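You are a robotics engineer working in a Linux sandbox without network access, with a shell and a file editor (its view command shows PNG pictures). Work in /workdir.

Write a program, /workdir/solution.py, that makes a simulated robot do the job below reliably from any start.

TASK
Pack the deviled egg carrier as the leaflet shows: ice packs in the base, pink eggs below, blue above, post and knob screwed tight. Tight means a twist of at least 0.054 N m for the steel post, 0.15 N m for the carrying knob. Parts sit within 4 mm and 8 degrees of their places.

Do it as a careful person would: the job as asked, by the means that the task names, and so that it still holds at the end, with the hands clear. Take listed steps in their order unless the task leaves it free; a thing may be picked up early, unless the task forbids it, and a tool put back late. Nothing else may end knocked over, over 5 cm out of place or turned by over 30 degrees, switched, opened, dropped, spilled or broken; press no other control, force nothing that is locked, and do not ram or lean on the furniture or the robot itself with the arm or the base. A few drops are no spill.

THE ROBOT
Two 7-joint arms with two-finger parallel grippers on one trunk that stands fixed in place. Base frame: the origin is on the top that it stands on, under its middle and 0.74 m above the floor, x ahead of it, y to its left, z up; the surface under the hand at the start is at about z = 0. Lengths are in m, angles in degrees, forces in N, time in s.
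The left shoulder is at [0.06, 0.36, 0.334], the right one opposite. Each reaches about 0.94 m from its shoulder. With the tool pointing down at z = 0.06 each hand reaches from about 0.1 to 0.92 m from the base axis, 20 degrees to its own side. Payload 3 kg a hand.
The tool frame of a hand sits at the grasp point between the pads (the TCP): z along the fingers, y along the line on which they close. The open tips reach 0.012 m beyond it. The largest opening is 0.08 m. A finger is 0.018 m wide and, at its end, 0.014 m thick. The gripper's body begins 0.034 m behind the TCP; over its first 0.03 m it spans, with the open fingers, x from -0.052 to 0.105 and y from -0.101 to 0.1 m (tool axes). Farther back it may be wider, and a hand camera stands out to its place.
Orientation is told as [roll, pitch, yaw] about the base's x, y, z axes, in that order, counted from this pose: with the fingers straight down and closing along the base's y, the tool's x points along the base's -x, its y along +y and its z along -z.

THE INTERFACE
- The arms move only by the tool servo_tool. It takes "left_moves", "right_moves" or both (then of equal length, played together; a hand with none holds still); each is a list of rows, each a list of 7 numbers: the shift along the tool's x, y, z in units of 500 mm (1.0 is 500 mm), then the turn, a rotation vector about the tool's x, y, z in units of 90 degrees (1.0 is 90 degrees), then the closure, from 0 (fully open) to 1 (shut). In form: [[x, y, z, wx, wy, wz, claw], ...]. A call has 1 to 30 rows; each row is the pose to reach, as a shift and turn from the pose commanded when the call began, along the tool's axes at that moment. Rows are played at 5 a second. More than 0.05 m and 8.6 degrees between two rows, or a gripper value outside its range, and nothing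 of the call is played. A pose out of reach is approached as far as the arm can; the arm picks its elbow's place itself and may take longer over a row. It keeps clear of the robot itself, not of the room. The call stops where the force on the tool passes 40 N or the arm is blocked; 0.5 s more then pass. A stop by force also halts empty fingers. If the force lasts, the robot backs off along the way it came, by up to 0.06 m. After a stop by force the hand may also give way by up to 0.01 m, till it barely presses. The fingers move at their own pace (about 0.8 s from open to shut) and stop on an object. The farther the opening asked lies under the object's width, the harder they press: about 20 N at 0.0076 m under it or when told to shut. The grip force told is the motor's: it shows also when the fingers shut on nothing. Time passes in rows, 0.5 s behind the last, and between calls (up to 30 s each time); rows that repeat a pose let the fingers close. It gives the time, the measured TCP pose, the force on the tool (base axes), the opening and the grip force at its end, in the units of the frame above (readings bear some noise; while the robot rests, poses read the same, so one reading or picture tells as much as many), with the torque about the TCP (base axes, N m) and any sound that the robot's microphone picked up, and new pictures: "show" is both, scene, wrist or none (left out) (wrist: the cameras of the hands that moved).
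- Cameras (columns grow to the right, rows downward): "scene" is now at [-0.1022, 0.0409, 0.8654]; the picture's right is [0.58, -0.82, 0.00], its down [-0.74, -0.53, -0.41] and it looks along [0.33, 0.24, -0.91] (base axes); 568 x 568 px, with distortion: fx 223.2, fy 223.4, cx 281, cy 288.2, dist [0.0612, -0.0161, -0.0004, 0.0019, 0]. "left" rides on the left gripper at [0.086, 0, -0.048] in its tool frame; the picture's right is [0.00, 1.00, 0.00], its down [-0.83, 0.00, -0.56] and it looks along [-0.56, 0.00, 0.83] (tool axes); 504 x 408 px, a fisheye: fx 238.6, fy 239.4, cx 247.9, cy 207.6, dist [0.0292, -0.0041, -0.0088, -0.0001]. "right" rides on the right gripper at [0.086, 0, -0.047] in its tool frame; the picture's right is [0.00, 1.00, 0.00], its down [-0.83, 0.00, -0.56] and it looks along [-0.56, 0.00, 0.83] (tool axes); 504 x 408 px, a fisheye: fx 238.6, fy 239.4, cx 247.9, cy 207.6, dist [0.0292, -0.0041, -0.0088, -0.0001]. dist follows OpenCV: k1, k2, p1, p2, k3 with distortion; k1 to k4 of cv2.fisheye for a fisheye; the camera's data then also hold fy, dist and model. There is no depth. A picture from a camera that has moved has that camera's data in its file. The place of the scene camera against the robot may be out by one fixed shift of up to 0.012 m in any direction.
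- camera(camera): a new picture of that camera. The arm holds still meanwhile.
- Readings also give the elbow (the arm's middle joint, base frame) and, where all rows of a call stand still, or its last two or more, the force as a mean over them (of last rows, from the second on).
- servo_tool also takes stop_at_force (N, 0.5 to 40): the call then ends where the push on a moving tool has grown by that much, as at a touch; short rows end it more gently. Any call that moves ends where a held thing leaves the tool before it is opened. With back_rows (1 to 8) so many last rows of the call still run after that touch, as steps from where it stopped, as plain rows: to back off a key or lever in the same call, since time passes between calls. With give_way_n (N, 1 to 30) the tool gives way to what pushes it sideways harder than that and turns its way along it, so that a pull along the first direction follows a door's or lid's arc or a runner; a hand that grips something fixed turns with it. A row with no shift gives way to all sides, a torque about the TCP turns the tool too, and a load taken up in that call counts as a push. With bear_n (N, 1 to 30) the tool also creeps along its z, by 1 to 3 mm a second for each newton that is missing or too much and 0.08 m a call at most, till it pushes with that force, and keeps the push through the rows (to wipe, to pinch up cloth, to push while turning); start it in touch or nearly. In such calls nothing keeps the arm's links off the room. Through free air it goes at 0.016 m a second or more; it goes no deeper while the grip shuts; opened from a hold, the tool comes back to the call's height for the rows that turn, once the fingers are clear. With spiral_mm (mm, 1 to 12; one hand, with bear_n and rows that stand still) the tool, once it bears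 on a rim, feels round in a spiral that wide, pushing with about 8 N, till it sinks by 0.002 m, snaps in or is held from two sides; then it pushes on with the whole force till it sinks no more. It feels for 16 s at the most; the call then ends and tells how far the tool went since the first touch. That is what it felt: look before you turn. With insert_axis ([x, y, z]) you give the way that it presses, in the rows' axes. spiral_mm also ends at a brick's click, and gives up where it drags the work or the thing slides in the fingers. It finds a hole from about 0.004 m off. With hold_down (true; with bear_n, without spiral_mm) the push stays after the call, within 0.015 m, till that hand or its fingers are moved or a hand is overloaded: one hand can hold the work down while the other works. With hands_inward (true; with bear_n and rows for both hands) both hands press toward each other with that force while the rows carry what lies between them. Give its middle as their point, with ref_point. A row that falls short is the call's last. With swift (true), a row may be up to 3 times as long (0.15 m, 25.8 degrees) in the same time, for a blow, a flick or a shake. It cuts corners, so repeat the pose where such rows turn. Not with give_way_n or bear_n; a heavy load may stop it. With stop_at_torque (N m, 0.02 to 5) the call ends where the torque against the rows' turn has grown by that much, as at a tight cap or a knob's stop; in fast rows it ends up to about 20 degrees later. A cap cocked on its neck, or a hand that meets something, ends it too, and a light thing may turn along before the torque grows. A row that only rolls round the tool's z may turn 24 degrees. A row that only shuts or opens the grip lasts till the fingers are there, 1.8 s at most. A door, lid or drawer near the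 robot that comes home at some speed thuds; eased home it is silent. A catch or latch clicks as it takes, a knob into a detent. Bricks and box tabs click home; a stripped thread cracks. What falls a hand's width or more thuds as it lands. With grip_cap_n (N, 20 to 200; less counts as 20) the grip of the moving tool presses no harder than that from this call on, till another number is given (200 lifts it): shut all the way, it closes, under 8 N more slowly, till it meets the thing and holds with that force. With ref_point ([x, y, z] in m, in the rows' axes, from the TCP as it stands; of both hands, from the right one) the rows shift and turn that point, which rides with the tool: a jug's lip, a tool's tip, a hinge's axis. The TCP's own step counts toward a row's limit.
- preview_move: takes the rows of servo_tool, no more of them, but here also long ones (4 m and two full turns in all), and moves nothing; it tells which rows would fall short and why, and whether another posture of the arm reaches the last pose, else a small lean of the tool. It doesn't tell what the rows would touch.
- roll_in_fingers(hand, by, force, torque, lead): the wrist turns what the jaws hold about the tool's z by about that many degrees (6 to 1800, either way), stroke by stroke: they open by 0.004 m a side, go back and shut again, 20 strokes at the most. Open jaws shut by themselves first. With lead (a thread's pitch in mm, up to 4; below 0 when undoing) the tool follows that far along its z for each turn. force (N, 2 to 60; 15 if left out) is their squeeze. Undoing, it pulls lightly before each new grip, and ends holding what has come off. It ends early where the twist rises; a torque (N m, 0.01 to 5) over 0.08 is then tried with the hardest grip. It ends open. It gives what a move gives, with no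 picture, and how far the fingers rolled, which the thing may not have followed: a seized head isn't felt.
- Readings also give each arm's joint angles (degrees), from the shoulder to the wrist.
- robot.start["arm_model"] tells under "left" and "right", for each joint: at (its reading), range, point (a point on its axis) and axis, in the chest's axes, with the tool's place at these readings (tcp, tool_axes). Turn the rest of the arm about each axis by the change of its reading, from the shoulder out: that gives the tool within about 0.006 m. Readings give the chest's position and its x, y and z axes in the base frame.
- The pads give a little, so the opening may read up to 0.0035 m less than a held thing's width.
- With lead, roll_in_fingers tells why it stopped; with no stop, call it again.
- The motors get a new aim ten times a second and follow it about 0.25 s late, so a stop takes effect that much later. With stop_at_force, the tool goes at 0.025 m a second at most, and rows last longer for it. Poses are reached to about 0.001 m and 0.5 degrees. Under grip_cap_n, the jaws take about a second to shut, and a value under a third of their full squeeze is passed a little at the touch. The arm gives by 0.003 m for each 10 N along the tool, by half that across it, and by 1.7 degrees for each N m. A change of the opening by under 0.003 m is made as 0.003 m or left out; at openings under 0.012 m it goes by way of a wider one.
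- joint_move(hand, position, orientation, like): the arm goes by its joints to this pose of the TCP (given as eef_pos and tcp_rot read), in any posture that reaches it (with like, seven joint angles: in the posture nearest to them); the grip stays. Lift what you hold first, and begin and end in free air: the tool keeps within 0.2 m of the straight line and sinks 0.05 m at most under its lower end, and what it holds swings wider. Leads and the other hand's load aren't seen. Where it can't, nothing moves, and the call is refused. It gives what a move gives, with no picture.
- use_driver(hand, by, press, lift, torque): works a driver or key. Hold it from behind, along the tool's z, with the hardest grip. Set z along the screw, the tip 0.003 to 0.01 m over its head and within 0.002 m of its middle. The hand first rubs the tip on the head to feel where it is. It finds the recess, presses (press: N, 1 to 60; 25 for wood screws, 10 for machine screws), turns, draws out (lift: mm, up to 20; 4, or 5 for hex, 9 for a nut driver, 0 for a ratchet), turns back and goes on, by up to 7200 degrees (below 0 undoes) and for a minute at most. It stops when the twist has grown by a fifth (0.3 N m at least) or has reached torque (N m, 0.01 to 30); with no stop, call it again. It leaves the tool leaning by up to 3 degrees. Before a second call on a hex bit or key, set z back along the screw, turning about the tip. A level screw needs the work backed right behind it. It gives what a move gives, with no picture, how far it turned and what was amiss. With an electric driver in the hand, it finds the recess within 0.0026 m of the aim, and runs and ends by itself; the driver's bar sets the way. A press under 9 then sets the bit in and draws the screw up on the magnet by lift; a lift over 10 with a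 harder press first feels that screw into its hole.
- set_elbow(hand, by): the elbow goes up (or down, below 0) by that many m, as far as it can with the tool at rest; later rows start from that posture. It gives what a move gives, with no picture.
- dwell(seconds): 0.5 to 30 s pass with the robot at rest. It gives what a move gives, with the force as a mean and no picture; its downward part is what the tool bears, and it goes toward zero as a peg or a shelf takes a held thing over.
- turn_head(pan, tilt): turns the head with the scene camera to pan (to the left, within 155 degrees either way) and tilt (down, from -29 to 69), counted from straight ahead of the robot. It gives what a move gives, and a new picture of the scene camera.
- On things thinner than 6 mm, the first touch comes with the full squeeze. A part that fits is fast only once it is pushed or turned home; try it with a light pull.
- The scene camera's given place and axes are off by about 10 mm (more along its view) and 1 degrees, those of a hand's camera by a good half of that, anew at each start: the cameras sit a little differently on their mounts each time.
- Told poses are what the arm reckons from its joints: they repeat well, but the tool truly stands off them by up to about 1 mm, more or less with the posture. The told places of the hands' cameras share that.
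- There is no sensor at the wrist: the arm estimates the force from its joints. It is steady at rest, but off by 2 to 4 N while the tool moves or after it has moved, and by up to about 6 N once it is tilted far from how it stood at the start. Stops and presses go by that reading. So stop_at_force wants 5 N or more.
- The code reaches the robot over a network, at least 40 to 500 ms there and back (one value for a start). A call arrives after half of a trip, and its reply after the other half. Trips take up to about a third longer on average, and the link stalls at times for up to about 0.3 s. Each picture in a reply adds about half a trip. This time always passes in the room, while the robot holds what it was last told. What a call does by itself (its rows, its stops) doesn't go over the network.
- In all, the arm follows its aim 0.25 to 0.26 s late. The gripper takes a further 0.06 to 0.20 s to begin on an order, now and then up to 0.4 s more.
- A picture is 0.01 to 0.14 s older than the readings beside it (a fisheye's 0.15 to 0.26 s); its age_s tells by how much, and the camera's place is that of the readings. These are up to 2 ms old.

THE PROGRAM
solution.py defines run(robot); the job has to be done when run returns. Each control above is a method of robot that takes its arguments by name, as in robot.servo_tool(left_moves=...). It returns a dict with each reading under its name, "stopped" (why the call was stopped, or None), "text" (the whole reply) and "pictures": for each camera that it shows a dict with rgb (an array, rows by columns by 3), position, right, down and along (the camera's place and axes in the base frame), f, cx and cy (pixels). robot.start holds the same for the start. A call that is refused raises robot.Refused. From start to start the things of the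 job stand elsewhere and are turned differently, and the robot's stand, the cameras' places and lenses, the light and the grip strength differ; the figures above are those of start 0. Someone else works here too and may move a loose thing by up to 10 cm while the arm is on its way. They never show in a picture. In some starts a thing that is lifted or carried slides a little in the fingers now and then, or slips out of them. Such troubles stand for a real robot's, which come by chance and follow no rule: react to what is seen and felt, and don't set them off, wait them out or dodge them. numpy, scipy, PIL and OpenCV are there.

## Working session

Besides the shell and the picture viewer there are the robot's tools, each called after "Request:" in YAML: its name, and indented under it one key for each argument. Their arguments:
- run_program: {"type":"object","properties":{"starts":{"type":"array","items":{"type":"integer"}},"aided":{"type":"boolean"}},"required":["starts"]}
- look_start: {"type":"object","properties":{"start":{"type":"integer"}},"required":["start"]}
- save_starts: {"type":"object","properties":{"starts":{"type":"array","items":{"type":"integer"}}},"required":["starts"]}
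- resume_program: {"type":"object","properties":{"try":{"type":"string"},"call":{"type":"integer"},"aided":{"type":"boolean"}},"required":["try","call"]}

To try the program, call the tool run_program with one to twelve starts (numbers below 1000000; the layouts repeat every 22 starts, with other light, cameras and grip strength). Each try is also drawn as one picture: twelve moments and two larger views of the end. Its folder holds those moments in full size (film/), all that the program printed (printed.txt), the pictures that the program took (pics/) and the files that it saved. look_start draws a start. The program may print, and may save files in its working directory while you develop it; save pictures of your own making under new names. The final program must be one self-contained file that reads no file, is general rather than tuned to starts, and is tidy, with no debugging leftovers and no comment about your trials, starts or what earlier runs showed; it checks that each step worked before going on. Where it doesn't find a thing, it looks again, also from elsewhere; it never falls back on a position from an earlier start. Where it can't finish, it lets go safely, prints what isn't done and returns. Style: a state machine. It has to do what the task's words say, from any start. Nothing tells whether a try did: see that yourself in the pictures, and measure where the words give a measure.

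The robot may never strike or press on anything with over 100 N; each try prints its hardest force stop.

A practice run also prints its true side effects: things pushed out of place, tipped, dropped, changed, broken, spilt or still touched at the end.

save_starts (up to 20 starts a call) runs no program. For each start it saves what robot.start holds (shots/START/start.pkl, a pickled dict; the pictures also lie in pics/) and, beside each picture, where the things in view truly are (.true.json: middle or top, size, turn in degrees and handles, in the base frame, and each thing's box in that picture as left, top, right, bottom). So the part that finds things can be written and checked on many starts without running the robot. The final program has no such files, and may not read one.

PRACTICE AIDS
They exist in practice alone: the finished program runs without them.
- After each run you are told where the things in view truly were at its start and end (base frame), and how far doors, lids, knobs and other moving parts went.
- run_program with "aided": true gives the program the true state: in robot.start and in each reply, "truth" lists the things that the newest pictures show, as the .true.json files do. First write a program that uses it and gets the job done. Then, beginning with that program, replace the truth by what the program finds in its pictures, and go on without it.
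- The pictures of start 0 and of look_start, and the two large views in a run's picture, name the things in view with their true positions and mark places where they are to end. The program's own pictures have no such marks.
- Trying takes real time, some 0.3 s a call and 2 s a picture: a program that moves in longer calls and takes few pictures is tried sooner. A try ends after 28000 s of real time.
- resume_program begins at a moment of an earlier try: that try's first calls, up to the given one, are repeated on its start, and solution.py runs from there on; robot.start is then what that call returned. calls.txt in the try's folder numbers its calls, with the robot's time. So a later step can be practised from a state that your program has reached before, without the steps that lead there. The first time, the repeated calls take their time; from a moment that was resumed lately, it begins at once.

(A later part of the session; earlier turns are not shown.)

```bash
cd /workdir; sed -n 201,400p src/h_plan.py; cat src/i_steps.py
```

```text
            options = postures(space.hand, tools[i])
            if len(options) and (gap := space.tool_gap(tracks[i], shapes[i]).min()) > 0:
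                setbacks = sum(hand == space.hand and apart(tool, tools[i]) < .02 and turn_between(tool, tools[i]) < 25
                               for hand, tool in self.shunned)
                to_trunk = ball_gap(placed_balls(tracks[i], shapes[i]), TRUNK_BALLS).min()
                costs[i] = (strain(options).min() + 2 * max(0., 1 - gap / .007) ** 2
                            + 20 * max(0., 1 - to_trunk / .03) ** 2 + 2 * setbacks ** 2)
        return costs

    def takes(self, thing, extra=(), without=(), handling=None):
        """The ways to take a thing up, the likeliest first."""
        handling, found = handling or HANDLING[thing.kind], []
        tools = np.array([thing.frame @ grip.tool for grip in handling.grips])
        openings = [grip.width + handling.play for grip in handling.grips]
        if thing.kind is PACK:
            extra, without = [*extra, *rim_of(self.table.base)], [*without, self.table.base]
        for hand in HANDS:
            space = self.space(hand, [*self.riders(thing), *without], extra)
            costs = self.estimates(space, tools, openings, handling.rise)
            found += [Take(space, grip, tool, handling.rise, cost + grip.cost)
                      for cost, grip, tool in zip(costs, handling.grips, tools) if cost < np.inf]
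        return sorted(found, key=lambda take: take.estimate)

    def direct(self, thing, goal, takes, joints=None, limit=np.inf):
        """The cheapest plan to bring a thing to a goal in one grip. Given the arms' joints, the routes are checked.

        The search works out a take, then a tool pose at the goal, then the routes, always where the cost is least.
        """
        spaces = {hand: self.space(hand, [*self.riders(thing), *goal.inside]) for hand in HANDS}
        order, routes = itertools.count(), 0
        queue = [(take.estimate, next(order), take) for take in takes
                 if all(abs(take.grip.tool[2, axis]) < .01 for axis in goal.square)]
        while queue and queue[0][0] < limit and routes < 6 and next(order) < 2500:
            item = heapq.heappop(queue)[2]
            if isinstance(item, Plan):
                if joints is None or self.has_routes(item, joints[item.hand]):
                    return item
                routes += 1
            elif isinstance(item, Take):
                tools = np.array(goal.frames) @ item.grip.tool
                openings = [item.grip.width + HANDLING[thing.kind].release] * len(tools)
                costs = self.estimates(spaces[item.space.hand], tools, openings, goal.rise) if item.landings else ()
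                for cost, tool in sorted(zip(costs, tools), key=lambda each: each[0])[:4]:
                    heapq.heappush(queue, (item.landings[0].cost + cost, next(order), (item, tool, cost)))
            else:
                take, tool, cost = item
                for up, down in itertools.product(take.landings, landings(spaces[take.space.hand], tool, goal.rise, cost)):
                    change = np.abs(up.raised - down.raised)
                    if change[:6].max() < 130:
                        plan = Plan(take.space.hand, thing, take.grip, goal, up, down, up.cost + down.cost + change.max() / 300)
                        heapq.heappush(queue, (plan.cost, next(order), plan))
        return None

    def has_routes(self, plan, joints):
        empty = self.space(plan.hand, opening=plan.grip.width + HANDLING[plan.thing.kind].play)
        loaded = self.loaded_space(plan.hand, plan.thing, np.linalg.inv(plan.grip.tool), plan.grip.width)
        return bool(loaded.route(plan.take.raised, plan.put.raised) and empty.route(joints, plan.take.hover))

    def free_spots(self, thing, hands, kept_free):
        """Poses on the bare table where a thing has room, within easy reach of some hands; the best first."""
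        boxes = np.array(ROBOT_FEET + self.table.boxes([thing]) + list(kept_free))
        places = table_grid(np.arange(.1, self.table.walls[0] - .12, .015), np.arange(-.3, self.table.walls[1] - .08, .015))
        places, spots = places.reshape(-1, 3), []
        for yaw in (0, 45, 90, 135) if thing.kind.turns else (0,):
            underside = load_balls(thing.kind, pose(yaw=yaw))
            underside = underside[underside[:, 2] == underside[:, 2].min()]
            gaps = box_gap(np.pad(places, ((0, 0), (0, 1)))[:, None] + underside, boxes)
            costs = 15 * sum(unease(hand, places) for hand in hands) - 25 * gaps + np.linalg.norm(places - thing.frame[:3, 3], axis=1)
            costs[gaps < .01] = np.inf
            for _ in range(6):
                best = np.argmin(costs)
                if costs[best] < np.inf:
                    spots.append((costs[best], pose(*places[best], yaw)))
                    costs[np.linalg.norm(places - places[best], axis=1) < .05] = np.inf
        return [frame for _, frame in sorted(spots, key=lambda spot: spot[0])]

    def by_way_of_spot(self, thing, goal, takes, joints, kept_free, limit=np.inf):
        """The plan that sets a thing down on a spot from which it gets to its goal well, or None."""
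        take = easiest(takes)[0]
        if not take or thing.kind in (BASE, POST):
            return None
        hands = {take.space.hand, min(HANDS, key=lambda hand: unease(hand, goal.frames[0][:3, 3]))}
        best, lying, found = None, thing.frame, 0
        for spot in self.free_spots(thing, hands, kept_free)[:16]:
            first = self.direct(thing, Goal([spot @ turn for turn in like_turns(thing.kind)]), takes, joints, limit - 1)
            if first:
                thing.frame = spot
                second = self.direct(thing, goal, self.takes(thing), limit=limit - first.cost)
                thing.frame = lying
                if second:
                    best, limit, found = first, first.cost + second.cost, found + 1
            if found > 1:
                break
        return best

    def setting_aside(self, thing, place, joints, kept_free=()):
        """The plan that takes a thing to a spot from which it can later be brought to the carrier's place, or None."""
        above = Goal([shifted(place, (0, 0, .11))])
        return self.by_way_of_spot(thing, above, self.takes(thing), joints, [carrier_box(place, .05), *kept_free])

    def unblocking(self, thing, joints, limit):
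        """The plan that sets aside a small part which keeps the hands from taking a thing more cheaply, or None."""
        small = [other for other in self.table.loose if other.kind in SMALL_PARTS and other is not thing]
        take, cost = easiest(self.takes(thing, without=small))
        if cost >= limit:
            return None
        lane = box(level(take.tool @ pose(z=-.1)), .17, .13, .1)
        opening = take.grip.width + HANDLING[thing.kind].play
        for blocker in small:
            space = self.space(take.space.hand, [thing] + [other for other in small if other is not blocker])
            estimate = self.estimates(space, take.tool[None], [opening], take.rise)[0]
            if estimate == np.inf or not landings(space, take.tool, take.rise, estimate):
                plan = self.setting_aside(blocker, self.table.base.frame, joints, [lane])
                if plan:
                    return plan
        return None

    def roomier(self, pack):
        """Poses to which an ice pack can slide, and at which the fingers get round it; the best first."""
        lying, found, base = pack.frame, [], self.table.base
        shape, boxes = load_balls(PACK, SAME), np.array(ROBOT_FEET + rim_of(base) + self.table.boxes([pack, base]))
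        for by in DRAGS:
            gaps = box_gap(placed_balls(between(lying, shifted(lying, by), (0, .3, .6, 1)), shape), boxes)
            if gaps.min() > min(gaps[0], .004) - .0005:
                pack.frame = shifted(lying, by)
                found.append((easiest(self.takes(pack))[1] + 30 * np.linalg.norm(by), pack.frame))
        pack.frame = lying
        return [frame for cost, frame in sorted(found, key=lambda each: each[0])[:4] if cost < np.inf]

    def dragging(self, pack, places, joints):
        """The plan that slides an ice pack under the fingertips to the first of some poses that it can, or None."""
        tips = self.takes(pack, handling=FINGERTIPS)
        inside = self.table.stack[:1] if apart(pack.frame, self.table.base.frame) < .07 else ()
        return first_of(self.direct(pack, Goal([place], inside=inside), tips, joints) for place in places)

    def upright_over(self, thing, height, opening):
        """The hand and the landing that set the tool upright at some height in a packed part, with room to turn it."""
        yaws = FLATS if thing.kind is TRAY else ALL_ROUND
        tools, found = np.array([thing.frame @ pose(z=height, yaw=yaw) @ DOWN for yaw in yaws]), []
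        for hand in HANDS:
            space = self.space(hand, [thing, self.table.base])
            for tool, cost in zip(tools, self.estimates(space, tools, [opening] * len(tools), HOVER)):
                for landing in landings(space, tool, HOVER, cost) if cost < np.inf else ():
                    off_middle = abs(landing.hover[6] - (JOINT_LOW[6] + JOINT_HIGH[6]) / 2)
                    found.append((landing.cost + off_middle / 60 + 30 * unease(hand, tool[:3, 3]), hand, landing))
        if not found:
            raise Trouble(f'no hand gets at the {thing.kind.name} from above')
        return min(found, key=lambda each: each[0])[1:]

    def toward(self, things, goal, joints):
        """The next move that brings one of some like things to a goal or nearer to it, or None."""
        takes = {thing: self.takes(thing) for thing in things}
        at_hand = sorted((thing for thing in things if takes[thing]), key=lambda thing: takes[thing][0].estimate)
        best, kept_free = None, [carrier_box(self.table.base.frame, .03)]
        for thing in at_hand:
            best = self.direct(thing, goal, takes[thing], joints, best.cost - .5 if best else np.inf) or best
        for thing in at_hand if not best or best.cost > AWKWARD else ():
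            first = self.by_way_of_spot(thing, goal, takes[thing], joints, kept_free, best.cost if best else np.inf)
            if first:
                best = first
                break
        for thing in things if not best or best.take.cost > AWKWARD else ():
            first = self.unblocking(thing, joints, best.take.cost - 1.5 if best else np.inf)
            if first:
                return first
        return best


# ---------------------------------------------------------------------------------------------------------------------
# The leaflet's steps, and where on the table to do them
# ---------------------------------------------------------------------------------------------------------------------

@dataclass(frozen=True, eq=False)
class Step:
    name: str
    kind: Kind
    guide: int          # the part of the stack, counted from the base, on which its seats are given
    seats: tuple        # the poses on that part at which it may be at home
    drop: np.ndarray    # its pose, from the seat, when it is let go
    rise: float         # from how far above that it is lowered
    slack: float        # how far short of that it may stop and still be let go
    square: tuple = ()  # the tool's axes that have to be square to its upright


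def egg_steps(kind, tray):
    return [Step(kind.name, kind, tray, (pose(x, y, .003),), pose(z=.003), .045, .004)
            for x, y in itertools.product((.039, -.039), (.036, -.036))]


LOWER_TRAY, UPPER_TRAY, LID = 3, 9, 14
PACK_STEP = Step('ice pack', PACK, 0, (pose(0, .034, .006), pose(0, -.034, .006, 180)),
                 pose(0, .0018, .0039, roll=15), .05, .007, (1,))
STEPS = [PACK_STEP, PACK_STEP,
         Step('lower tray', TRAY, 0, (pose(z=.028),), SAME, .045, .009),
         *egg_steps(PINK, LOWER_TRAY),
         Step('post', POST, LOWER_TRAY, (pose(z=-.008),), pose(z=.004), .062, .005),
         Step('upper tray', TRAY, 0, (pose(z=.07),), pose(z=.002), .09, .064),
         *egg_steps(BLUE, UPPER_TRAY),
         Step('cover', COVER, 0, (pose(z=.024),), SAME, .135, .013),
         Step('knob', KNOB, LID, (pose(z=.107),), pose(z=.008), .035, .005, (0, 1))]


TOLERANCE = .004
# How far a part may be from its seat: sideways, in height, turned and tilted. Ice packs are pressed home later,
# and the upper tray is turned square later.
LEEWAY = {PACK: (.012, .016, 10, 30), TRAY: (TOLERANCE, TOLERANCE, 180, 4), COVER: (TOLERANCE, TOLERANCE, 8, 4),
          PINK: (TOLERANCE, TOLERANCE, 8, 8), BLUE: (TOLERANCE, TOLERANCE, 8, 8)}


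def next_step(table):
    return STEPS[len(table.stack) - 1] if 0 < len(table.stack) <= len(STEPS) else None


def free_seats(step, table):
    seats = [table.stack[step.guide].frame @ seat for seat in step.seats]
    return [seat for seat in seats if not any(thing.kind is PACK is step.kind and apart(thing.frame, seat) < .02 for thing in table.stack)]


def nearest_seat(thing, step, table):
    return min(free_seats(step, table), key=lambda seat: apart(seat, thing.frame))


def astray(thing, table):
    """Whether a loose thing lies on the carrier or on another part."""
    return apart(thing.frame, table.base.frame) < .07 or thing.frame[2, 3] > table.level_at(thing.frame) + .008


def sits(thing, step, table, strict):
    """Whether a thing lies on its seat; if strict, with a quarter of the leeway to spare."""
    off = np.linalg.inv(nearest_seat(thing, step, table)) @ thing.frame
    errors = np.hypot(*off[:2, 3]), abs(off[2, 3]), abs(wrapped(yaw_of(off), 180)), tilt_of(off)
    return thing.kind in LEEWAY and bool(np.all(errors < np.multiply(LEEWAY[thing.kind], .75 if strict else 1)))


def goal_of(step, table):
    frames = [seat @ step.drop @ turn for seat in free_seats(step, table) for turn in like_turns(step.kind)]
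    return Goal(frames, step.rise, table.stack[:1] if step.kind is PACK else (), step.square)


def room_at(frames, boxes):
    """How far the carrier would stand from any of some boxes, at each of some poses."""
    points = carried(frames, table_grid(np.linspace(-.079, .079, 9), np.linspace(-.071, .071, 9)).reshape(-1, 3))
    return plan_distance(points[:, :, None], np.array(boxes))[0].min((1, 2))


def work_places(table):
    """Poses at which the arms can pack the carrier with the tool upright, once small things are cleared; best first."""
    base = table.base.frame
    places = table_grid(np.arange(.15, table.walls[0] - .25, .01), np.arange(-.2, table.walls[1] - .2, .01)).reshape(-1, 3)
    places = np.vstack([base[:3, 3], places[np.linalg.norm(places - base[:3, 3], axis=1) < .25]])
    frames = np.tile(pose(yaw=90 * round(yaw_of(base) / 90)), (len(places), 1, 1))
    frames[0], frames[1:, :3, 3] = base, places[1:]
    uneasy = np.array([unease(hand, places) for hand in HANDS])
    costs = np.linalg.norm(places - places[0], axis=1) + 40 * uneasy.min(0)
    costs[1:] += 1
    near = [each for each in table.clutter if np.hypot(*(each[:2] - base[:2, 3])) < .4]
    room = room_at(frames, ROBOT_FEET + table.stands + near)
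    costs[room < np.where(np.arange(len(room)), .035, .025)] = np.inf
    for thing in table.loose:
        room = room_at(frames, boxes_of(thing.kind, thing.frame))
        room[0] += .02 * (room[0] > -.008)
        if thing.kind in SMALL_PARTS:
            costs += (room < .006) * (3. if thing.kind is TRAY else .7) + 10 * (.025 - room).clip(0, .019)
        else:
            costs[room < (.004 if thing.kind is BOARD else .05)] = np.inf
        far = np.array([[np.linalg.norm((thing.frame[:3, 3] - SHOULDER[hand])[:2]) > .74] for hand in HANDS])
        costs += .5 * np.maximum(far, (uneasy / .06).clip(0, 1)).min(0)
    return [frames[i] for i in np.argsort(costs)[:30] if costs[i] < np.inf]


def making_room(planner, joints):
    """The next move that gets the base to a good place to work at, or None if there is nothing to gain.

    Things that lie on that place, or that the packed carrier would shut in, are set aside first.
    """
    table = planner.table
    for place in work_places(table)[::6]:
        room, moved = [carrier_box(place)], apart(place, table.base.frame) > 0
        for thing in [thing for thing in table.loose if thing.kind in SMALL_PARTS]:
            gap = room_at(place[None], boxes_of(thing.kind, thing.frame))[0]
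            in_the_way = moved and gap < .006
            if in_the_way or (gap < .06 and easiest(planner.takes(thing, room))[1] > 3):
                plan = planner.setting_aside(thing, place, joints)
                if plan:
                    return plan
                if in_the_way:
                    break
        else:
            if not moved:
                return None
            plan = planner.direct(table.base, Goal([place, place @ HALF_TURN], .045), planner.takes(table.base), joints)
            if plan:
                return plan
    return None


def moves_for(step, goal, planner, joints):
    """Plans that get a step on, or None for each kind that does not; the most wanted first."""
    table, things = planner.table, planner.table.lying(step.kind)
    strays = [thing for thing in things if astray(thing, table)]
    for pack in strays if step.kind is PACK else ():
        way = (nearest_seat(pack, step, table) - pack.frame)[:3, 3] * (1, 1, 0)
        slid = Thing(PACK, shifted(pack.frame, way))
        if np.linalg.norm(way) < .03 and sits(slid, step, table, strict=True):
            yield planner.dragging(pack, [slid.frame], joints)
    if strays:
        yield planner.toward(strays, goal, joints)
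    if step.kind is PACK:
        yield from (planner.dragging(pack, planner.roomier(pack), joints) for pack in strays)
    if len(table.stack) == LOWER_TRAY:
        yield making_room(planner, joints)
    yield planner.toward([thing for thing in things if thing not in strays], goal, joints)
    if step.kind is PACK:
        yield from (planner.dragging(pack, planner.roomier(pack), joints) for pack in things if pack not in strays)
        yield making_room(planner, joints)


def next_move(planner, joints):
    """The next move of the job, and the step that it completes, if any."""
    step = next_step(planner.table)
    goal = goal_of(step, planner.table)
    plan = first_of(moves_for(step, goal, planner, joints))
    return plan, step if plan and plan.goal is goal else None
```

```bash
cd /workdir; cat src/j_work.py
```

```text
# ---------------------------------------------------------------------------------------------------------------------
# Going about, looking and handling
# ---------------------------------------------------------------------------------------------------------------------

PARKING = {'left': (.42, .33, .6), 'right': (.42, -.5, .6)}
# The survey's views: x, share of the way across an arm's strip of the table, turn, lean and distance of the camera.
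SURVEY = ((.2, 1, 0, 32, .4), (.42, 1, -70, 15, .36), (.36, .5, -150, 15, .4),
          (.2, 0, -60, 30, .38), (.42, 0, 70, 15, .36), (.5, .5, 0, 0, .36))
# Changes to a view that is out of reach, the least first: x, y, turn, lean, distance.
VIEW_CHANGES = np.array(sorted(itertools.product((0, .05, .1), (0, -.05, -.1), (0, 25, -25, 50, -50), (0, -12, 12), (0, .05)),
                               key=lambda change: np.abs(change) @ (20, 20, 1 / 25, 1 / 12, 20)))
EGG_SQUEEZES = (.003, .003, .003, .004, .005)
SEATED = .0018
IN_HAND = np.array([.003, .0015, .003, .005, .06, .04])
TIPS = [pose(pitch=pitch) for pitch in (0, 4, -4)]
ROUND_ABOUT = [radius * np.array([np.cos(turn), np.sin(turn), 0]) for radius, phase in ((.0011, 0), (.0022, 30))
               for turn in np.radians(np.array([0, 180, 60, 240, 120, 300]) + phase)]


@dataclass(frozen=True)
class Sway:
    """How a part that has caught on an edge is moved about till it drops."""
    sizes: tuple   # along its length, across it, and turned
    cycles: tuple  # how often each of these goes to and fro in one round
    force: float


SWAYS = {PACK: Sway((.0022, .0012, 0), (1, 4, 0), 7), TRAY: Sway((.002, .002, 1.5), (3, 4, 2), 3),
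         COVER: Sway((.0004, .0004, 2.5), (4, 5, 1), 3)}


class Worker:
    """The skills that the steps of the job are made of."""

    def __init__(self, robot):
        self.rig = Rig(robot)
        self.table = self.planner = None
        self.parked = {}
        self.plan = self.taken_at = None  # the move at hand, and where its thing was gripped while that is held
        self.rounds = 0

    # Going about -----------------------------------------------------------------------------------------------------

    def free_space(self, hand, blanket=False):
        """The room for an empty hand. Under a blanket, all of the table counts as taken."""
        walls = self.table.walls
        boxes = [box(pose(.45, .3), .35, 1.2, .14), box(pose(walls[0] - .1, .3), .1, 1.2, .14, slope=STAND_SLOPE)]
        return Space(hand, walls, self.table.boxes() + (boxes if blanket or not self.table.stack else []),
                     self.rig.joints(OTHER[hand]), self.rig.opening(hand))

    def loaded_space(self):
        plan = self.plan
        return self.planner.loaded_space(plan.hand, plan.thing, np.linalg.inv(plan.grip.tool), plan.grip.width)

    def travel(self, hand, joints, space):
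        if np.abs(self.rig.joints(hand) - joints).max() < 2:
            return
        way = space.route(self.rig.joints(hand), joints, tries=500)
        if way is None:
            raise Setback(f'the {hand} arm finds no free way')
        for stop in way:
            self.rig.swing(hand, stop)

    def park(self, hand):
        if np.abs(self.rig.joints(hand) - self.parked[hand]).max() > 8:
            self.travel(hand, self.parked[hand], self.free_space(hand))

    def reach(self, hand, joints, opening):
        self.park(OTHER[hand])
        if abs(self.rig.opening(hand) - opening) > .002:
            self.rig.set_opening(hand, opening)
        self.travel(hand, joints, self.free_space(hand))

    # Looking ---------------------------------------------------------------------------------------------------------

    def view_from(self, space, target, heading, lean, distance, changes=VIEW_CHANGES):
        """A view of a point from about that side, in a list; or none if the arm does not get there."""
        rig, hand = self.rig, space.hand
        for dx, dy, more_turn, more_lean, farther in changes:
            tool = rig.aim(hand, target + (dx, dy, 0), heading + more_turn, lean + more_lean, distance + farther)
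            options = space.free_postures(tool, .01) if space.tool_gap(tool[None])[0] > .01 else []
            options = [joints for joints in options if strain(joints) < 1.6]
            if options:
                with contextlib.suppress(Setback):
                    self.travel(hand, min(options, key=lambda each: strain(each) + np.abs(each - rig.joints(hand)).max() / 200), space)
                    return [rig.look(hand)]
        return []

    def look_round(self):
        """Views of the whole table from above. Each round takes them from other sides."""
        views, (shift, swerve) = [], ((0, 0), (-.05, 60), (.05, -60))[self.rounds % 3]
        self.rounds += 1
        for hand, near, far, side in (('left', .2, self.table.walls[1] - .22, 1), ('right', .1, -.24, -1)):
            self.park(OTHER[hand])
            space = self.free_space(hand, blanket=True)
            for x, share, turn, lean, distance in SURVEY:
                target = np.array([x + shift, near + share * (far - near), 0])
                heading = np.degrees(np.arctan2(*(target - SHOULDER[hand])[1::-1])) + side * turn + swerve
                views += self.view_from(space, target, heading, lean, distance)
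        return views

    def circle(self, hand, frame, lean=-18, distance=.3, count=2):
        """Close views of a box-like thing from beyond its corners, opposite ones first."""
        self.park(OTHER[hand])
        if self.rig.opening(hand) < .06:
            self.rig.set_opening(hand, .07)
        space, views = self.free_space(hand), []
        facing = yaw_of(self.rig.tool(hand) @ DOWN)
        heading = facing + wrapped(yaw_of(frame) + 45 - facing, 90)
        changes = VIEW_CHANGES[~VIEW_CHANGES[:, :2].any(1)] * (1, 1, .4, .6, 1)
        for turn in (0, 180, 90, 270):
            if len(views) < count:
                views += self.view_from(space, frame[:3, 3] + (0, 0, .03), heading + turn, lean, distance, changes)
        return views

    def look_for(self, thing, views, doubt=FLAT, turns=(SAME,)):
        """Takes note of where some views show a thing, and gives the change from where it was thought to be."""
        frame = sighted(thing, views, self.table, doubt, turns=turns)
        if frame is None:
            raise Trouble(f'the {thing.kind.name} is not where it was')
        return self.table.note(thing, frame)

    def in_hand(self, view):
        """The held thing's pose in the tool's frame, or None if a view does not show it there.

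        The grip tells that pose better than the camera does, least of all a height, so only a clear slip counts.
        """
        plan, tool, kind = self.plan, self.rig.tool(self.plan.hand), self.plan.thing.kind
        gripped = tool @ np.linalg.inv(plan.grip.tool)
        self.table.note(plan.thing, gripped)
        pivot = pose(*plan.grip.tool[:3, 3], yaw_of(plan.grip.tool @ pose(yaw=90)) - 90)
        doubt = IN_HAND * (1, 1, 1, 1, 1, 1 if kind.turns else .001)
        turns = TIPS if kind in (TRAY, COVER) else [SAME]
        held = sighted(plan.thing, [view], self.table, doubt, pivot, turns)
        if held is not None and abs((np.linalg.inv(gripped @ pivot) @ held @ pivot)[2, 3]) < .005:
            held = sighted(plan.thing, [view], self.table, doubt * (1, 1, .1, 1, 1, 1), pivot, turns)
        if held is None:
            return None
        slipped = np.linalg.norm(((held - gripped) @ pivot)[:3, 3]) > .003 or turn_between(held, gripped) > 3.2
        return np.linalg.inv(tool) @ (held if slipped and kind is not POST else gripped)

    # Handling --------------------------------------------------------------------------------------------------------

    def feel_to(self, hand, tool):
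        """Moves the tool to a pose or till it touches something, and gives how far it stayed from that pose.

        The arm's own friction can pass for a touch, so a stop only counts once a further try gets no nearer.
        """
        left = np.linalg.norm((self.rig.tool(hand) - tool)[:3, 3])
        for attempt in range(4):
            near = between(tool, self.rig.tool(hand), [min(1., .006 / max(left, 1e-6))])[0]
            stopped = self.rig.slide(hand, [near, tool], step=(.015, .0021), stop_at_force=TOUCH)
            left, before = np.linalg.norm((self.rig.tool(hand) - tool)[:3, 3]), left
            if not stopped or left < .002 or (attempt and left > before - .001):
                break
        return left

    def approach(self, hand, tool):
        self.rig.glide(hand, tool @ pose(z=-.035))
        if self.feel_to(hand, tool) > .004:
            raise (Trouble if self.rig.state['stopped'] else Setback)('the fingers did not get down to the grip')

    def grip(self, hand, thing, width):
        """Closes the fingers: firmly on a hard thing, and on an egg only till they press lightly."""
        if thing.kind in EGGS:
            held = any(self.pinch(hand, width - squeeze) for squeeze in EGG_SQUEEZES)
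        else:
            self.rig.set_opening(hand, 0.)
            held = abs(self.rig.opening(hand) - width) < .004
        if not held:
            raise Trouble(f'the fingers did not close on the {thing.kind.name}')

    def pinch(self, hand, opening):
        """Closes the fingers in one go from free air and lets them come to rest. Tells if they press on something."""
        rig = self.rig
        if rig.opening(hand) < opening + .008:
            rig.set_opening(hand, opening + .013)
        rig.set_opening(hand, opening)
        readings = [rig.opening(hand)]
        while len(readings) < 3 or (np.ptp(readings[-3:]) > .0005 and len(readings) < 9):
            rig.call('dwell', seconds=.5)
            readings.append(rig.opening(hand))
        rig.asked[hand] = min(opening, rig.opening(hand) + .0005)
        return rig.opening(hand) < opening + .0008 and rig.pinching(hand)

    def check_hold(self):
        rig, plan = self.rig, self.plan
        if plan.thing.kind in EGGS:
            held = rig.pinching(plan.hand) or self.in_hand(rig.look(plan.hand)) is not None
        else:
            held = abs(rig.opening(plan.hand) - plan.grip.width) < .004
        if not held:
            self.taken_at = None
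            raise Trouble(f'the {plan.thing.kind.name} has slipped out of the fingers')

    def lift(self, height):
        top = shifted(self.rig.tool(self.plan.hand), (0, 0, height))
        for _ in range(2):
            stopped = self.rig.slide(self.plan.hand, [top], step=.01)
            self.check_hold()
            if not stopped:
                return
        raise Trouble(f'the lift was stopped: {stopped}')

    def lower(self, tool, rise, slack):
        """Lowers the held thing till the tool is at a pose.

        A close-fitting thing that catches is tried round about, and then as if it had tipped in the fingers.
        """
        rig, hand, thing = self.rig, self.plan.hand, self.plan.thing
        fitted = thing.kind not in (*EGGS, PACK)
        for tip in TIPS if fitted else [SAME]:
            here = rig.tool(hand)
            rig.slide(hand, [shifted(here, (0, 0, max(tool[2, 3] + rise - here[2, 3], 0))), shifted(tool @ tip, (0, 0, rise))])
            for offset in [np.zeros(3)] + ROUND_ABOUT * fitted:
                if offset.any():
                    above = shifted(rig.tool(hand), (0, 0, .004))
                    rig.slide(hand, [above, shifted(tool @ tip, offset + (0, 0, above[2, 3] - tool[2, 3]))])
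                self.feel_to(hand, shifted(tool @ tip, offset - (0, 0, .003 * fitted)))
                if rig.tool(hand)[2, 3] - tool[2, 3] < slack:
                    return
                self.check_hold()
        raise Trouble(f'the {thing.kind.name} does not go down into its place')

    def slot_in(self, tool, frame, rise, slack):
        """Lowers an ice pack to a pose between its tight brackets, which then settle its place.

        Its long end goes down first and is pushed against its bracket; then the pack is levelled and its lower edge
        pushed against the inner brackets. The light base gives way to what is too much.
        """
        length = frame[:3, 0] * -np.sign(self.plan.grip.tool[0, 3])
        inward = np.append(frame[:2, 2], 0) / np.hypot(*frame[:2, 2])
        end = frame[:3, 3] + PACK.tiers[0][0] * length
        dip = np.eye(4)
        dip[:3, :3] = Rotation.from_rotvec(np.cross((0, 0, 1), length) * np.radians(4)).as_matrix()
        dipped = shifted(dip @ shifted(tool, -end), end + (0, 0, .0012))
        self.lower(shifted(dipped, -.003 * length), rise, slack)
        way = [shifted(dipped, .0035 * length), shifted(tool, .0028 * length + (0, 0, .0008)),
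               shifted(tool, .0028 * length + .0038 * inward + (0, 0, .0008))]
        self.rig.slide(self.plan.hand, [stop for stop in way for _ in range(3)], step=.002, stop_at_force=2 * TOUCH)

    def work_in(self, hand, kind, frame, height):
        """Bears down on a part at a pose and sways it ever more, till it drops. Tells if the tool came down to a height."""
        rig, middle, sway = self.rig, self.rig.tool(hand), SWAYS[kind]
        phases = np.linspace(0, 2 * np.pi, 28)[1:, None] * sway.cycles
        for scale in (1, 2, 3.2):
            middle[2, 3] = rig.tool(hand)[2, 3]
            pivot = pose(*middle[:3, 3], yaw_of(frame))
            way = [pivot @ pose(x, y, 0, yaw) @ np.linalg.inv(pivot) @ middle
                   for x, y, yaw in scale * np.sin(phases) * sway.sizes]
            rig.slide(hand, way + [middle] * 2, bear_n=sway.force, insert_axis=(-middle[2, :3]).tolist())
            if rig.tool(hand)[2, 3] - height < SEATED:
                return True
        return False

    def turn(self, hand, degrees, **options):
        """Turns what the fingers hold clockwise about the tool's axis."""
        self.rig.slide(hand, [self.rig.tool(hand) @ pose(yaw=degrees)], **options)

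    def let_go(self, hand, opening):
        self.rig.set_opening(hand, opening)
        self.taken_at = None
        tool = self.rig.tool(hand)
        self.rig.slide(hand, [tool @ pose(z=-.03)], step=.01)
        self.rig.glide(hand, tool @ pose(z=-HOVER))

    def put_back(self):
        """Sets the held thing down where it was taken."""
        rig, plan, tool = self.rig, self.plan, self.taken_at
        hand, handling = plan.hand, HANDLING[plan.thing.kind]
        self.check_hold()
        for landing in (plan.put, plan.take):
            here, clear = rig.tool(hand), tool_at(hand, landing.raised)
            if apart(here, clear) < .02 and here[2, 3] < clear[2, 3] - .005:
                rig.slide(hand, [shifted(here, (0, 0, clear[2, 3] - here[2, 3]))], step=.01)
        self.travel(hand, plan.take.raised, self.loaded_space())
        self.lower(tool, handling.rise, .008)
        self.table.note(plan.thing, tool @ np.linalg.inv(plan.grip.tool))
        self.let_go(hand, plan.grip.width + handling.release)

    def draw_back(self):
        """Opens and raises a hand that is down among the things."""
        rig = self.rig
        for hand in HANDS:
            if self.free_space(hand).tool_gap(rig.tool(hand)[None])[0] < TRAVEL_MARGIN:
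                rig.set_opening(hand, rig.opening(hand) + .01)
                rig.slide(hand, [rig.tool(hand) @ pose(z=-.04)], stop_at_force=2 * TOUCH)
```

```bash
cd /workdir; cat src/k_job.py
```

```text
# ---------------------------------------------------------------------------------------------------------------------
# The state machine
# ---------------------------------------------------------------------------------------------------------------------

TRIES = 7
MOVES = 24
THREAD_PITCH_MM = 1.25
SQUARE = 1.5
SKEWS = [pose(yaw=yaw) for yaw in (0, 7, -7, 14, -14)]


@dataclass(frozen=True)
class Thread:
    turns: int    # full turns after which it must have come home
    stop: float   # the twist in N m at which the running-in ends
    extra: float  # the further turn that makes it tight


THREADS = {POST: Thread(8, .1, 30), KNOB: Thread(12, .2, 60)}


class Packer(Worker):
    """Each state is a method that returns the next state. Trouble in any of them leads to a recovery."""

    def __init__(self, robot):
        super().__init__(robot)
        self.step = None
        self.tuned = False
        self.failures = self.moves = 0  # since the job last got on

    def run(self):
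        state = self.get_bearings
        while state:
            try:
                state = state()
            except Trouble as trouble:
                self.say(f'trouble in {state.__name__}: {trouble}')
                state = self.after_trouble(state, trouble)

    def after_trouble(self, state, trouble):
        self.failures += 1
        if state in (self.take, self.drag, self.put):
            landing = self.plan.put if state == self.put else self.plan.take
            self.planner.shunned.append((self.plan.hand, landing.tool))
        if state == self.give_up:
            return None
        if self.failures >= TRIES or not self.planner:
            return self.give_up
        return self.retry if isinstance(trouble, Setback) and self.tuned and self.failures % 2 else self.recover

    def say(self, words):
        print(f'{self.rig.state["time"]:5.0f} s  {words}')

    def got_on(self, words):
        self.say(words)
        self.failures = self.moves = 0
        self.planner.shunned.clear()

    def pack(self, thing, step):
        seat = nearest_seat(thing, step, self.table)
        skew = wrapped(yaw_of(thing.frame) - yaw_of(seat), 180) if len(self.table.stack) == UPPER_TRAY else 0
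        thing.frame = seat @ pose(yaw=skew)
        self.table.loose.remove(thing)
        self.table.stack.append(thing)
        self.got_on(f'{step.name} is in place')

    # Finding ---------------------------------------------------------------------------------------------------------

    def get_bearings(self):
        """Finds the walls, before any arm moves."""
        rig = self.rig
        views = [rig.view_of(hand, rig.state['pictures'][hand]) for hand in HANDS]
        for pan in (None, 35, 0, 65):
            if pan is not None:
                views.append(rig.view_of('scene', rig.call('turn_head', pan=pan, tilt=60)['pictures']['scene']))
            learn_wood(views)
            walls = find_walls(views)
            if walls is not None:
                break
        else:
            raise Trouble('the walls are not to be seen')
        self.table = Table(walls - .012)
        for hand in HANDS:
            self.parked[hand] = Space(hand, self.table.walls, []).free_postures(pose(*PARKING[hand]) @ DOWN, .01)[0]
        self.planner = Planner(self.table, self.parked)
        return self.survey

    def survey(self):
        """Looks over the table with both hand cameras, and again from other sides while a part is missing."""
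        table, views = self.table, []
        for _ in range(2):
            views += self.look_round()
            if not self.tuned:
                self.tune(views)
            missing = take_stock(views, table)
            if not missing:
                break
            self.say('not found: ' + ', '.join(kind.name for kind in missing))
        if BASE in missing:
            raise Trouble('the base is not to be found')
        return self.choose

    def tune(self, views):
        """Learns how the hand cameras sit: from the survey's views, then also from close ones of base and trays."""
        table = self.table
        calibrate(views, shared_details(views))
        learn_wood(views)
        walls = find_walls(views)
        table.walls = table.walls if walls is None else walls
        take_stock(views, table)
        if table.stack:
            things = [table.base, *table.lying(TRAY)]
            for hand in HANDS[::-1]:
                nearest = min(things, key=lambda thing: abs(np.hypot(*(thing.frame[:3, 3] - SHOULDER[hand])[:2]) - .45))
                views = views + self.circle(hand, nearest.frame, lean=0, distance=.22, count=3)
            calibrate(views, shared_details(views), things)
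            self.tuned = True

    def choose(self):
        """Picks what is to be done next."""
        table, step = self.table, next_step(self.table)
        self.moves += 1
        if self.moves > MOVES:
            return self.give_up
        if table.stack[-1].kind in THREADS and not table.stack[-1].home:
            return self.screw
        if not step:
            return self.finish
        for thing in table.lying(step.kind):
            if sits(thing, step, table, strict=self.failures < 2):
                self.pack(thing, step)
                return self.choose
        if step.kind is COVER and not table.stack[UPPER_TRAY].home:
            return self.square_up
        self.plan, self.step = next_move(self.planner, {hand: self.rig.joints(hand) for hand in HANDS})
        if self.plan is None:
            raise Trouble(f'no way is found to bring the {step.name} to its place')
        if self.step and step.kind is TRAY and any(thing.kind is PACK and not thing.home for thing in table.stack):
            return self.press
        return self.take if self.plan.grip.width else self.drag

    # Moving a thing --------------------------------------------------------------------------------------------------

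    def take(self):
        """Looks at the thing from close by, then grips and lifts it."""
        rig, table, plan = self.rig, self.table, self.plan
        hand, thing, handling = plan.hand, plan.thing, HANDLING[plan.thing.kind]
        self.reach(hand, plan.take.hover, plan.grip.width + handling.play)
        seen = min(table.lying(BLOCK), key=lambda block: apart(block.frame, thing.frame)) if thing.kind is POST else thing
        change = self.look_for(seen, [rig.look(hand)], FLAT if tilt_of(seen.frame) < 1 else FREE / 4)
        if seen is not thing:
            table.note(thing, change @ thing.frame)
        tool = change @ plan.take.tool
        if apart(tool, plan.take.tool) > .006 or turn_between(tool, plan.take.tool) > 12:
            return self.choose
        self.approach(hand, tool)
        self.grip(hand, thing, plan.grip.width)
        self.taken_at = tool
        self.lift(self.step.rise if self.step and astray(thing, table) else handling.rise)
        return self.put

    def put(self):
        """Carries the thing to its goal, aims by one picture of both, lowers it and lets go."""
        rig, table, plan, step = self.rig, self.table, self.plan, self.step
        hand, thing, space = plan.hand, plan.thing, self.loaded_space()
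        self.travel(hand, self.viewpoint(space), space)
        self.check_hold()
        view, planned = rig.look(hand), np.linalg.inv(plan.grip.tool)
        in_tool, aim = self.in_hand(view), plan.put.tool @ planned
        if step:
            aim = self.look_for_guide(view) @ aim
        self.travel(hand, plan.put.raised, space)
        tool = aim @ np.linalg.inv(planned if in_tool is None else in_tool)
        if not step:
            self.lower(tool, plan.goal.rise, .006)
        elif step.kind is PACK:
            self.slot_in(tool, aim, step.rise, step.slack)
        else:
            self.lower(tool, step.rise, step.slack)
            self.settle(tool, aim)
        table.note(thing, aim)
        self.let_go(hand, plan.grip.width + HANDLING[thing.kind].release)
        if step:
            return self.check
        table.note(thing, level(aim, 0.))
        self.look_for(thing, [rig.look(hand)])
        self.say(f'{thing.kind.name} is set down elsewhere')
        return self.choose

    def drag(self):
        """Slides an ice pack along under shut fingers that bear on its top."""
        rig, plan = self.rig, self.plan
        hand, pack = plan.hand, plan.thing
        self.reach(hand, plan.take.hover, 0.)
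        tool = self.look_for(pack, [rig.look(hand)]) @ plan.take.tool
        rig.glide(hand, tool @ pose(z=-.03))
        self.feel_to(hand, tool @ pose(z=.003))
        start = rig.tool(hand)
        end = shifted(start, (plan.put.tool - plan.take.tool)[:3, 3])
        rig.slide(hand, [start] * 4 + [end] * 2, step=.002, bear_n=TOUCH, insert_axis=(-start[2, :3]).tolist())
        self.table.note(pack, shifted(pack.frame, (rig.tool(hand) - tool)[:3, 3]))
        self.let_go(hand, 0.)
        self.look_for(pack, [rig.look(hand)])
        self.say('ice pack is slid along')
        return self.choose

    def settle(self, tool, frame):
        """Brings a lowered part to rest on its seat before it is let go."""
        hand, kind = self.plan.hand, self.step.kind
        if len(self.table.stack) == LOWER_TRAY:
            self.work_in(hand, TRAY, frame, tool[2, 3])
        elif kind is COVER and self.rig.tool(hand)[2, 3] - tool[2, 3] > SEATED:
            if not self.work_in(hand, COVER, frame, tool[2, 3] + .002):
                raise Trouble('the cover stays on the rim of the base')
        elif kind is KNOB:
            self.turn(hand, 90, bear_n=5)

    def viewpoint(self, space):
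        """The posture from which the hand's camera sees the goal: over it, or drawn back if the load would hide it."""
        plan = self.plan
        if self.step and plan.thing.kind in (TRAY, COVER):
            over = tool_at(plan.hand, plan.put.raised)
            for back, up in itertools.product((.11, .08, .05), (.02, .06)):
                tool = shifted(over, pose(yaw=yaw_of(over))[:3, :3] @ (-back, 0, up))
                joints = nearest_posture(plan.hand, tool, plan.put.raised)
                if joints is not None and space.gap(joints) > .01:
                    return joints
        return plan.put.raised

    def look_for_guide(self, view):
        """How the part that the held thing goes on has moved. A view past a broad load only half counts."""
        guide = self.table.stack[self.step.guide]
        was = guide.frame
        if self.step.kind is COVER and sighted(guide, [view], self.table) is None:
            return SAME
        self.look_for(guide, [view])
        if self.step.kind in (TRAY, COVER) and apart(was, guide.frame) < .004 and turn_between(was, guide.frame) < 2.5:
            self.table.note(guide, between(was, guide.frame, [.5])[0])
        return guide.frame @ np.linalg.inv(was)

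    def check(self):
        """Looks whether the thing that was let go sits in its place: a broad or doubtful one from further sides too."""
        table, step, thing, hand = self.table, self.step, self.plan.thing, self.plan.hand
        if thing.kind in (POST, COVER, KNOB):
            self.pack(thing, step)
            return self.choose
        views = [self.rig.look(hand)]
        if thing.kind is TRAY or not (self.look_at_seat(views) and sits(thing, step, table, strict=True)):
            if not self.look_at_seat(views + self.circle(hand, table.base.frame, *(5, .22) * (thing.kind in EGGS))):
                raise Trouble(f'the {step.name} is not seen in its place')
        if not sits(thing, step, table, strict=self.failures < 2):
            raise Setback(f'the {step.name} does not sit right')
        return self.choose

    def look_at_seat(self, views):
        """Takes note of how the thing that was let go lies on the carrier. Tells if it is seen."""
        table, step, thing = self.table, self.step, self.plan.thing
        thing.frame = nearest_seat(thing, step, table)
        thing.frame = self.look_for(table.stack[step.guide], views) @ thing.frame
        doubt = FREE / ((4, 4, 4, 1, 1, 4) if thing.kind in EGGS else 4)
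        seen = sighted(thing, views, table, doubt, turns=SKEWS if thing.kind is TRAY else [SAME],
                       least=.7 if len(views) == 1 else .35)
        if seen is not None:
            thing.frame = seen
        return seen is not None

    # Work on the carrier ---------------------------------------------------------------------------------------------

    def press(self):
        """Feels with shut fingers whether an ice pack is down between its brackets, and works it in."""
        pack = next(thing for thing in self.table.stack if thing.kind is PACK and not thing.home)
        hand, landing = self.planner.upright_over(pack, ON_PACK, 0.)
        self.reach(hand, landing.hover, 0.)
        tool = self.look_for(self.table.base, [self.rig.look(hand)]) @ landing.tool
        self.rig.glide(hand, tool @ pose(z=-.025))
        self.feel_to(hand, tool @ pose(z=.002))
        down = self.rig.tool(hand)[2, 3] - tool[2, 3] < SEATED / 2
        pack.home = down or self.work_in(hand, PACK, pack.frame, tool[2, 3])
        self.let_go(hand, 0.)
        if not pack.home:
            raise Setback('an ice pack stays caught on an edge')
        return self.choose

    def square_up(self):
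        """Looks how the upper tray lies over the base, and turns it square so that the cover goes over both."""
        table, tray, grip = self.table, self.table.stack[UPPER_TRAY], HANDLING[TRAY].grips[0]
        opening = grip.width + HANDLING[TRAY].release
        hand, landing = self.planner.upright_over(tray, grip.tool[2, 3] + .004, opening)
        views = self.circle(hand, table.base.frame)
        change = self.look_for(table.base, views, turns=SKEWS[:3])
        seen = sighted(tray, views, table, turns=SKEWS)
        if seen is None:
            raise Trouble('the upper tray is not seen')
        table.note(tray, pose(*tray.frame[:3, 3], yaw_of(seen)), alone=True)
        skew = wrapped(yaw_of(seen) - yaw_of(table.base.frame), 180)
        tray.home = abs(skew) < SQUARE * (1 + self.moves / 6)
        if not tray.home:
            self.reach(hand, landing.hover, opening)
            self.approach(hand, change @ landing.tool)
            self.grip(hand, tray, grip.width)
            self.turn(hand, skew)
            self.let_go(hand, opening)
            table.note(tray, tray.frame @ pose(yaw=-skew), alone=True)
        return self.choose

    def screw(self):
        """Runs the post or the knob in till it stops at once when tried again, then turns it tight."""
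        rig, table, thing = self.rig, self.table, self.table.stack[-1]
        thread, handling = THREADS[thing.kind], HANDLING[thing.kind]
        grip = handling.grips[0]
        opening = grip.width + handling.play
        hand, landing = self.planner.upright_over(thing, grip.tool[2, 3] + .004, opening)
        self.reach(hand, landing.hover, opening)
        guide = table.stack[STEPS[len(table.stack) - 2].guide]
        tool = self.look_for(guide, [rig.look(hand)]) @ landing.tool
        self.approach(hand, tool)
        rig.set_opening(hand, 0.)
        if abs(rig.opening(hand) - grip.width) > .004:
            table.stack.remove(thing)
            raise Trouble(f'the {thing.kind.name} does not stand on its thread')
        turned = 0.
        while turned < 360 * thread.turns:
            reply = rig.call('roll_in_fingers', hand=hand, by=720, force=15, torque=thread.stop, lead=THREAD_PITCH_MM)
            turned += max(reply['fingers rolled'], 90)
            tool[:3, 3] = rig.tool(hand)[:3, 3]
            rig.set_opening(hand, opening)
            rig.swing(hand, nearest_posture(hand, tool, landing.hover, 180))
            if reply['stopped'] and reply['fingers rolled'] < 30:
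                break
        else:
            raise Trouble(f'the {thing.kind.name} does not come home')
        self.grip(hand, thing, grip.width)
        self.turn(hand, thread.extra, bear_n=8)
        self.let_go(hand, opening)
        thing.home = True
        self.got_on(f'{thing.kind.name} is tight')
        self.look_for(guide, [rig.look(hand)], turns=SKEWS)
        return self.choose

    # Ending ----------------------------------------------------------------------------------------------------------

    def finish(self):
        """Looks whether the knob has come down on the cover, and takes the hands away."""
        table, knob = self.table, self.table.stack[-1]
        views = self.circle(min(HANDS, key=lambda hand: self.rig.tool(hand)[2, 3]), table.base.frame)
        self.look_for(table.base, views, turns=SKEWS)
        seen = sighted(knob, views, table, FREE / 4)
        if seen is None or seen[2, 3] > knob.frame[2, 3] + TOLERANCE:
            knob.home = False
            raise Setback('the knob is not seen down on the cover')
        for hand in HANDS:
            self.park(hand)
        self.say('the carrier is packed')

    def retry(self):
        """Puts back what is held and draws the hands clear."""
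        if self.taken_at is not None:
            self.put_back()
        self.draw_back()
        return self.choose

    def recover(self):
        """The same, but then looks at the table afresh."""
        self.retry()
        for tray in self.table.stack[UPPER_TRAY:UPPER_TRAY + 1]:
            tray.home = False
        return self.survey

    def give_up(self):
        stack = self.table.stack if self.table else []
        undone = [f'tightening the {thing.kind.name}' for thing in stack if thing.kind in THREADS and not thing.home]
        self.say('not done: ' + ', '.join(undone + [step.name for step in STEPS[max(len(stack) - 1, 0):]]))
        if self.planner:
            self.retry()
            for hand in HANDS:
                self.park(hand)


def run(robot):
    Packer(robot).run()
```

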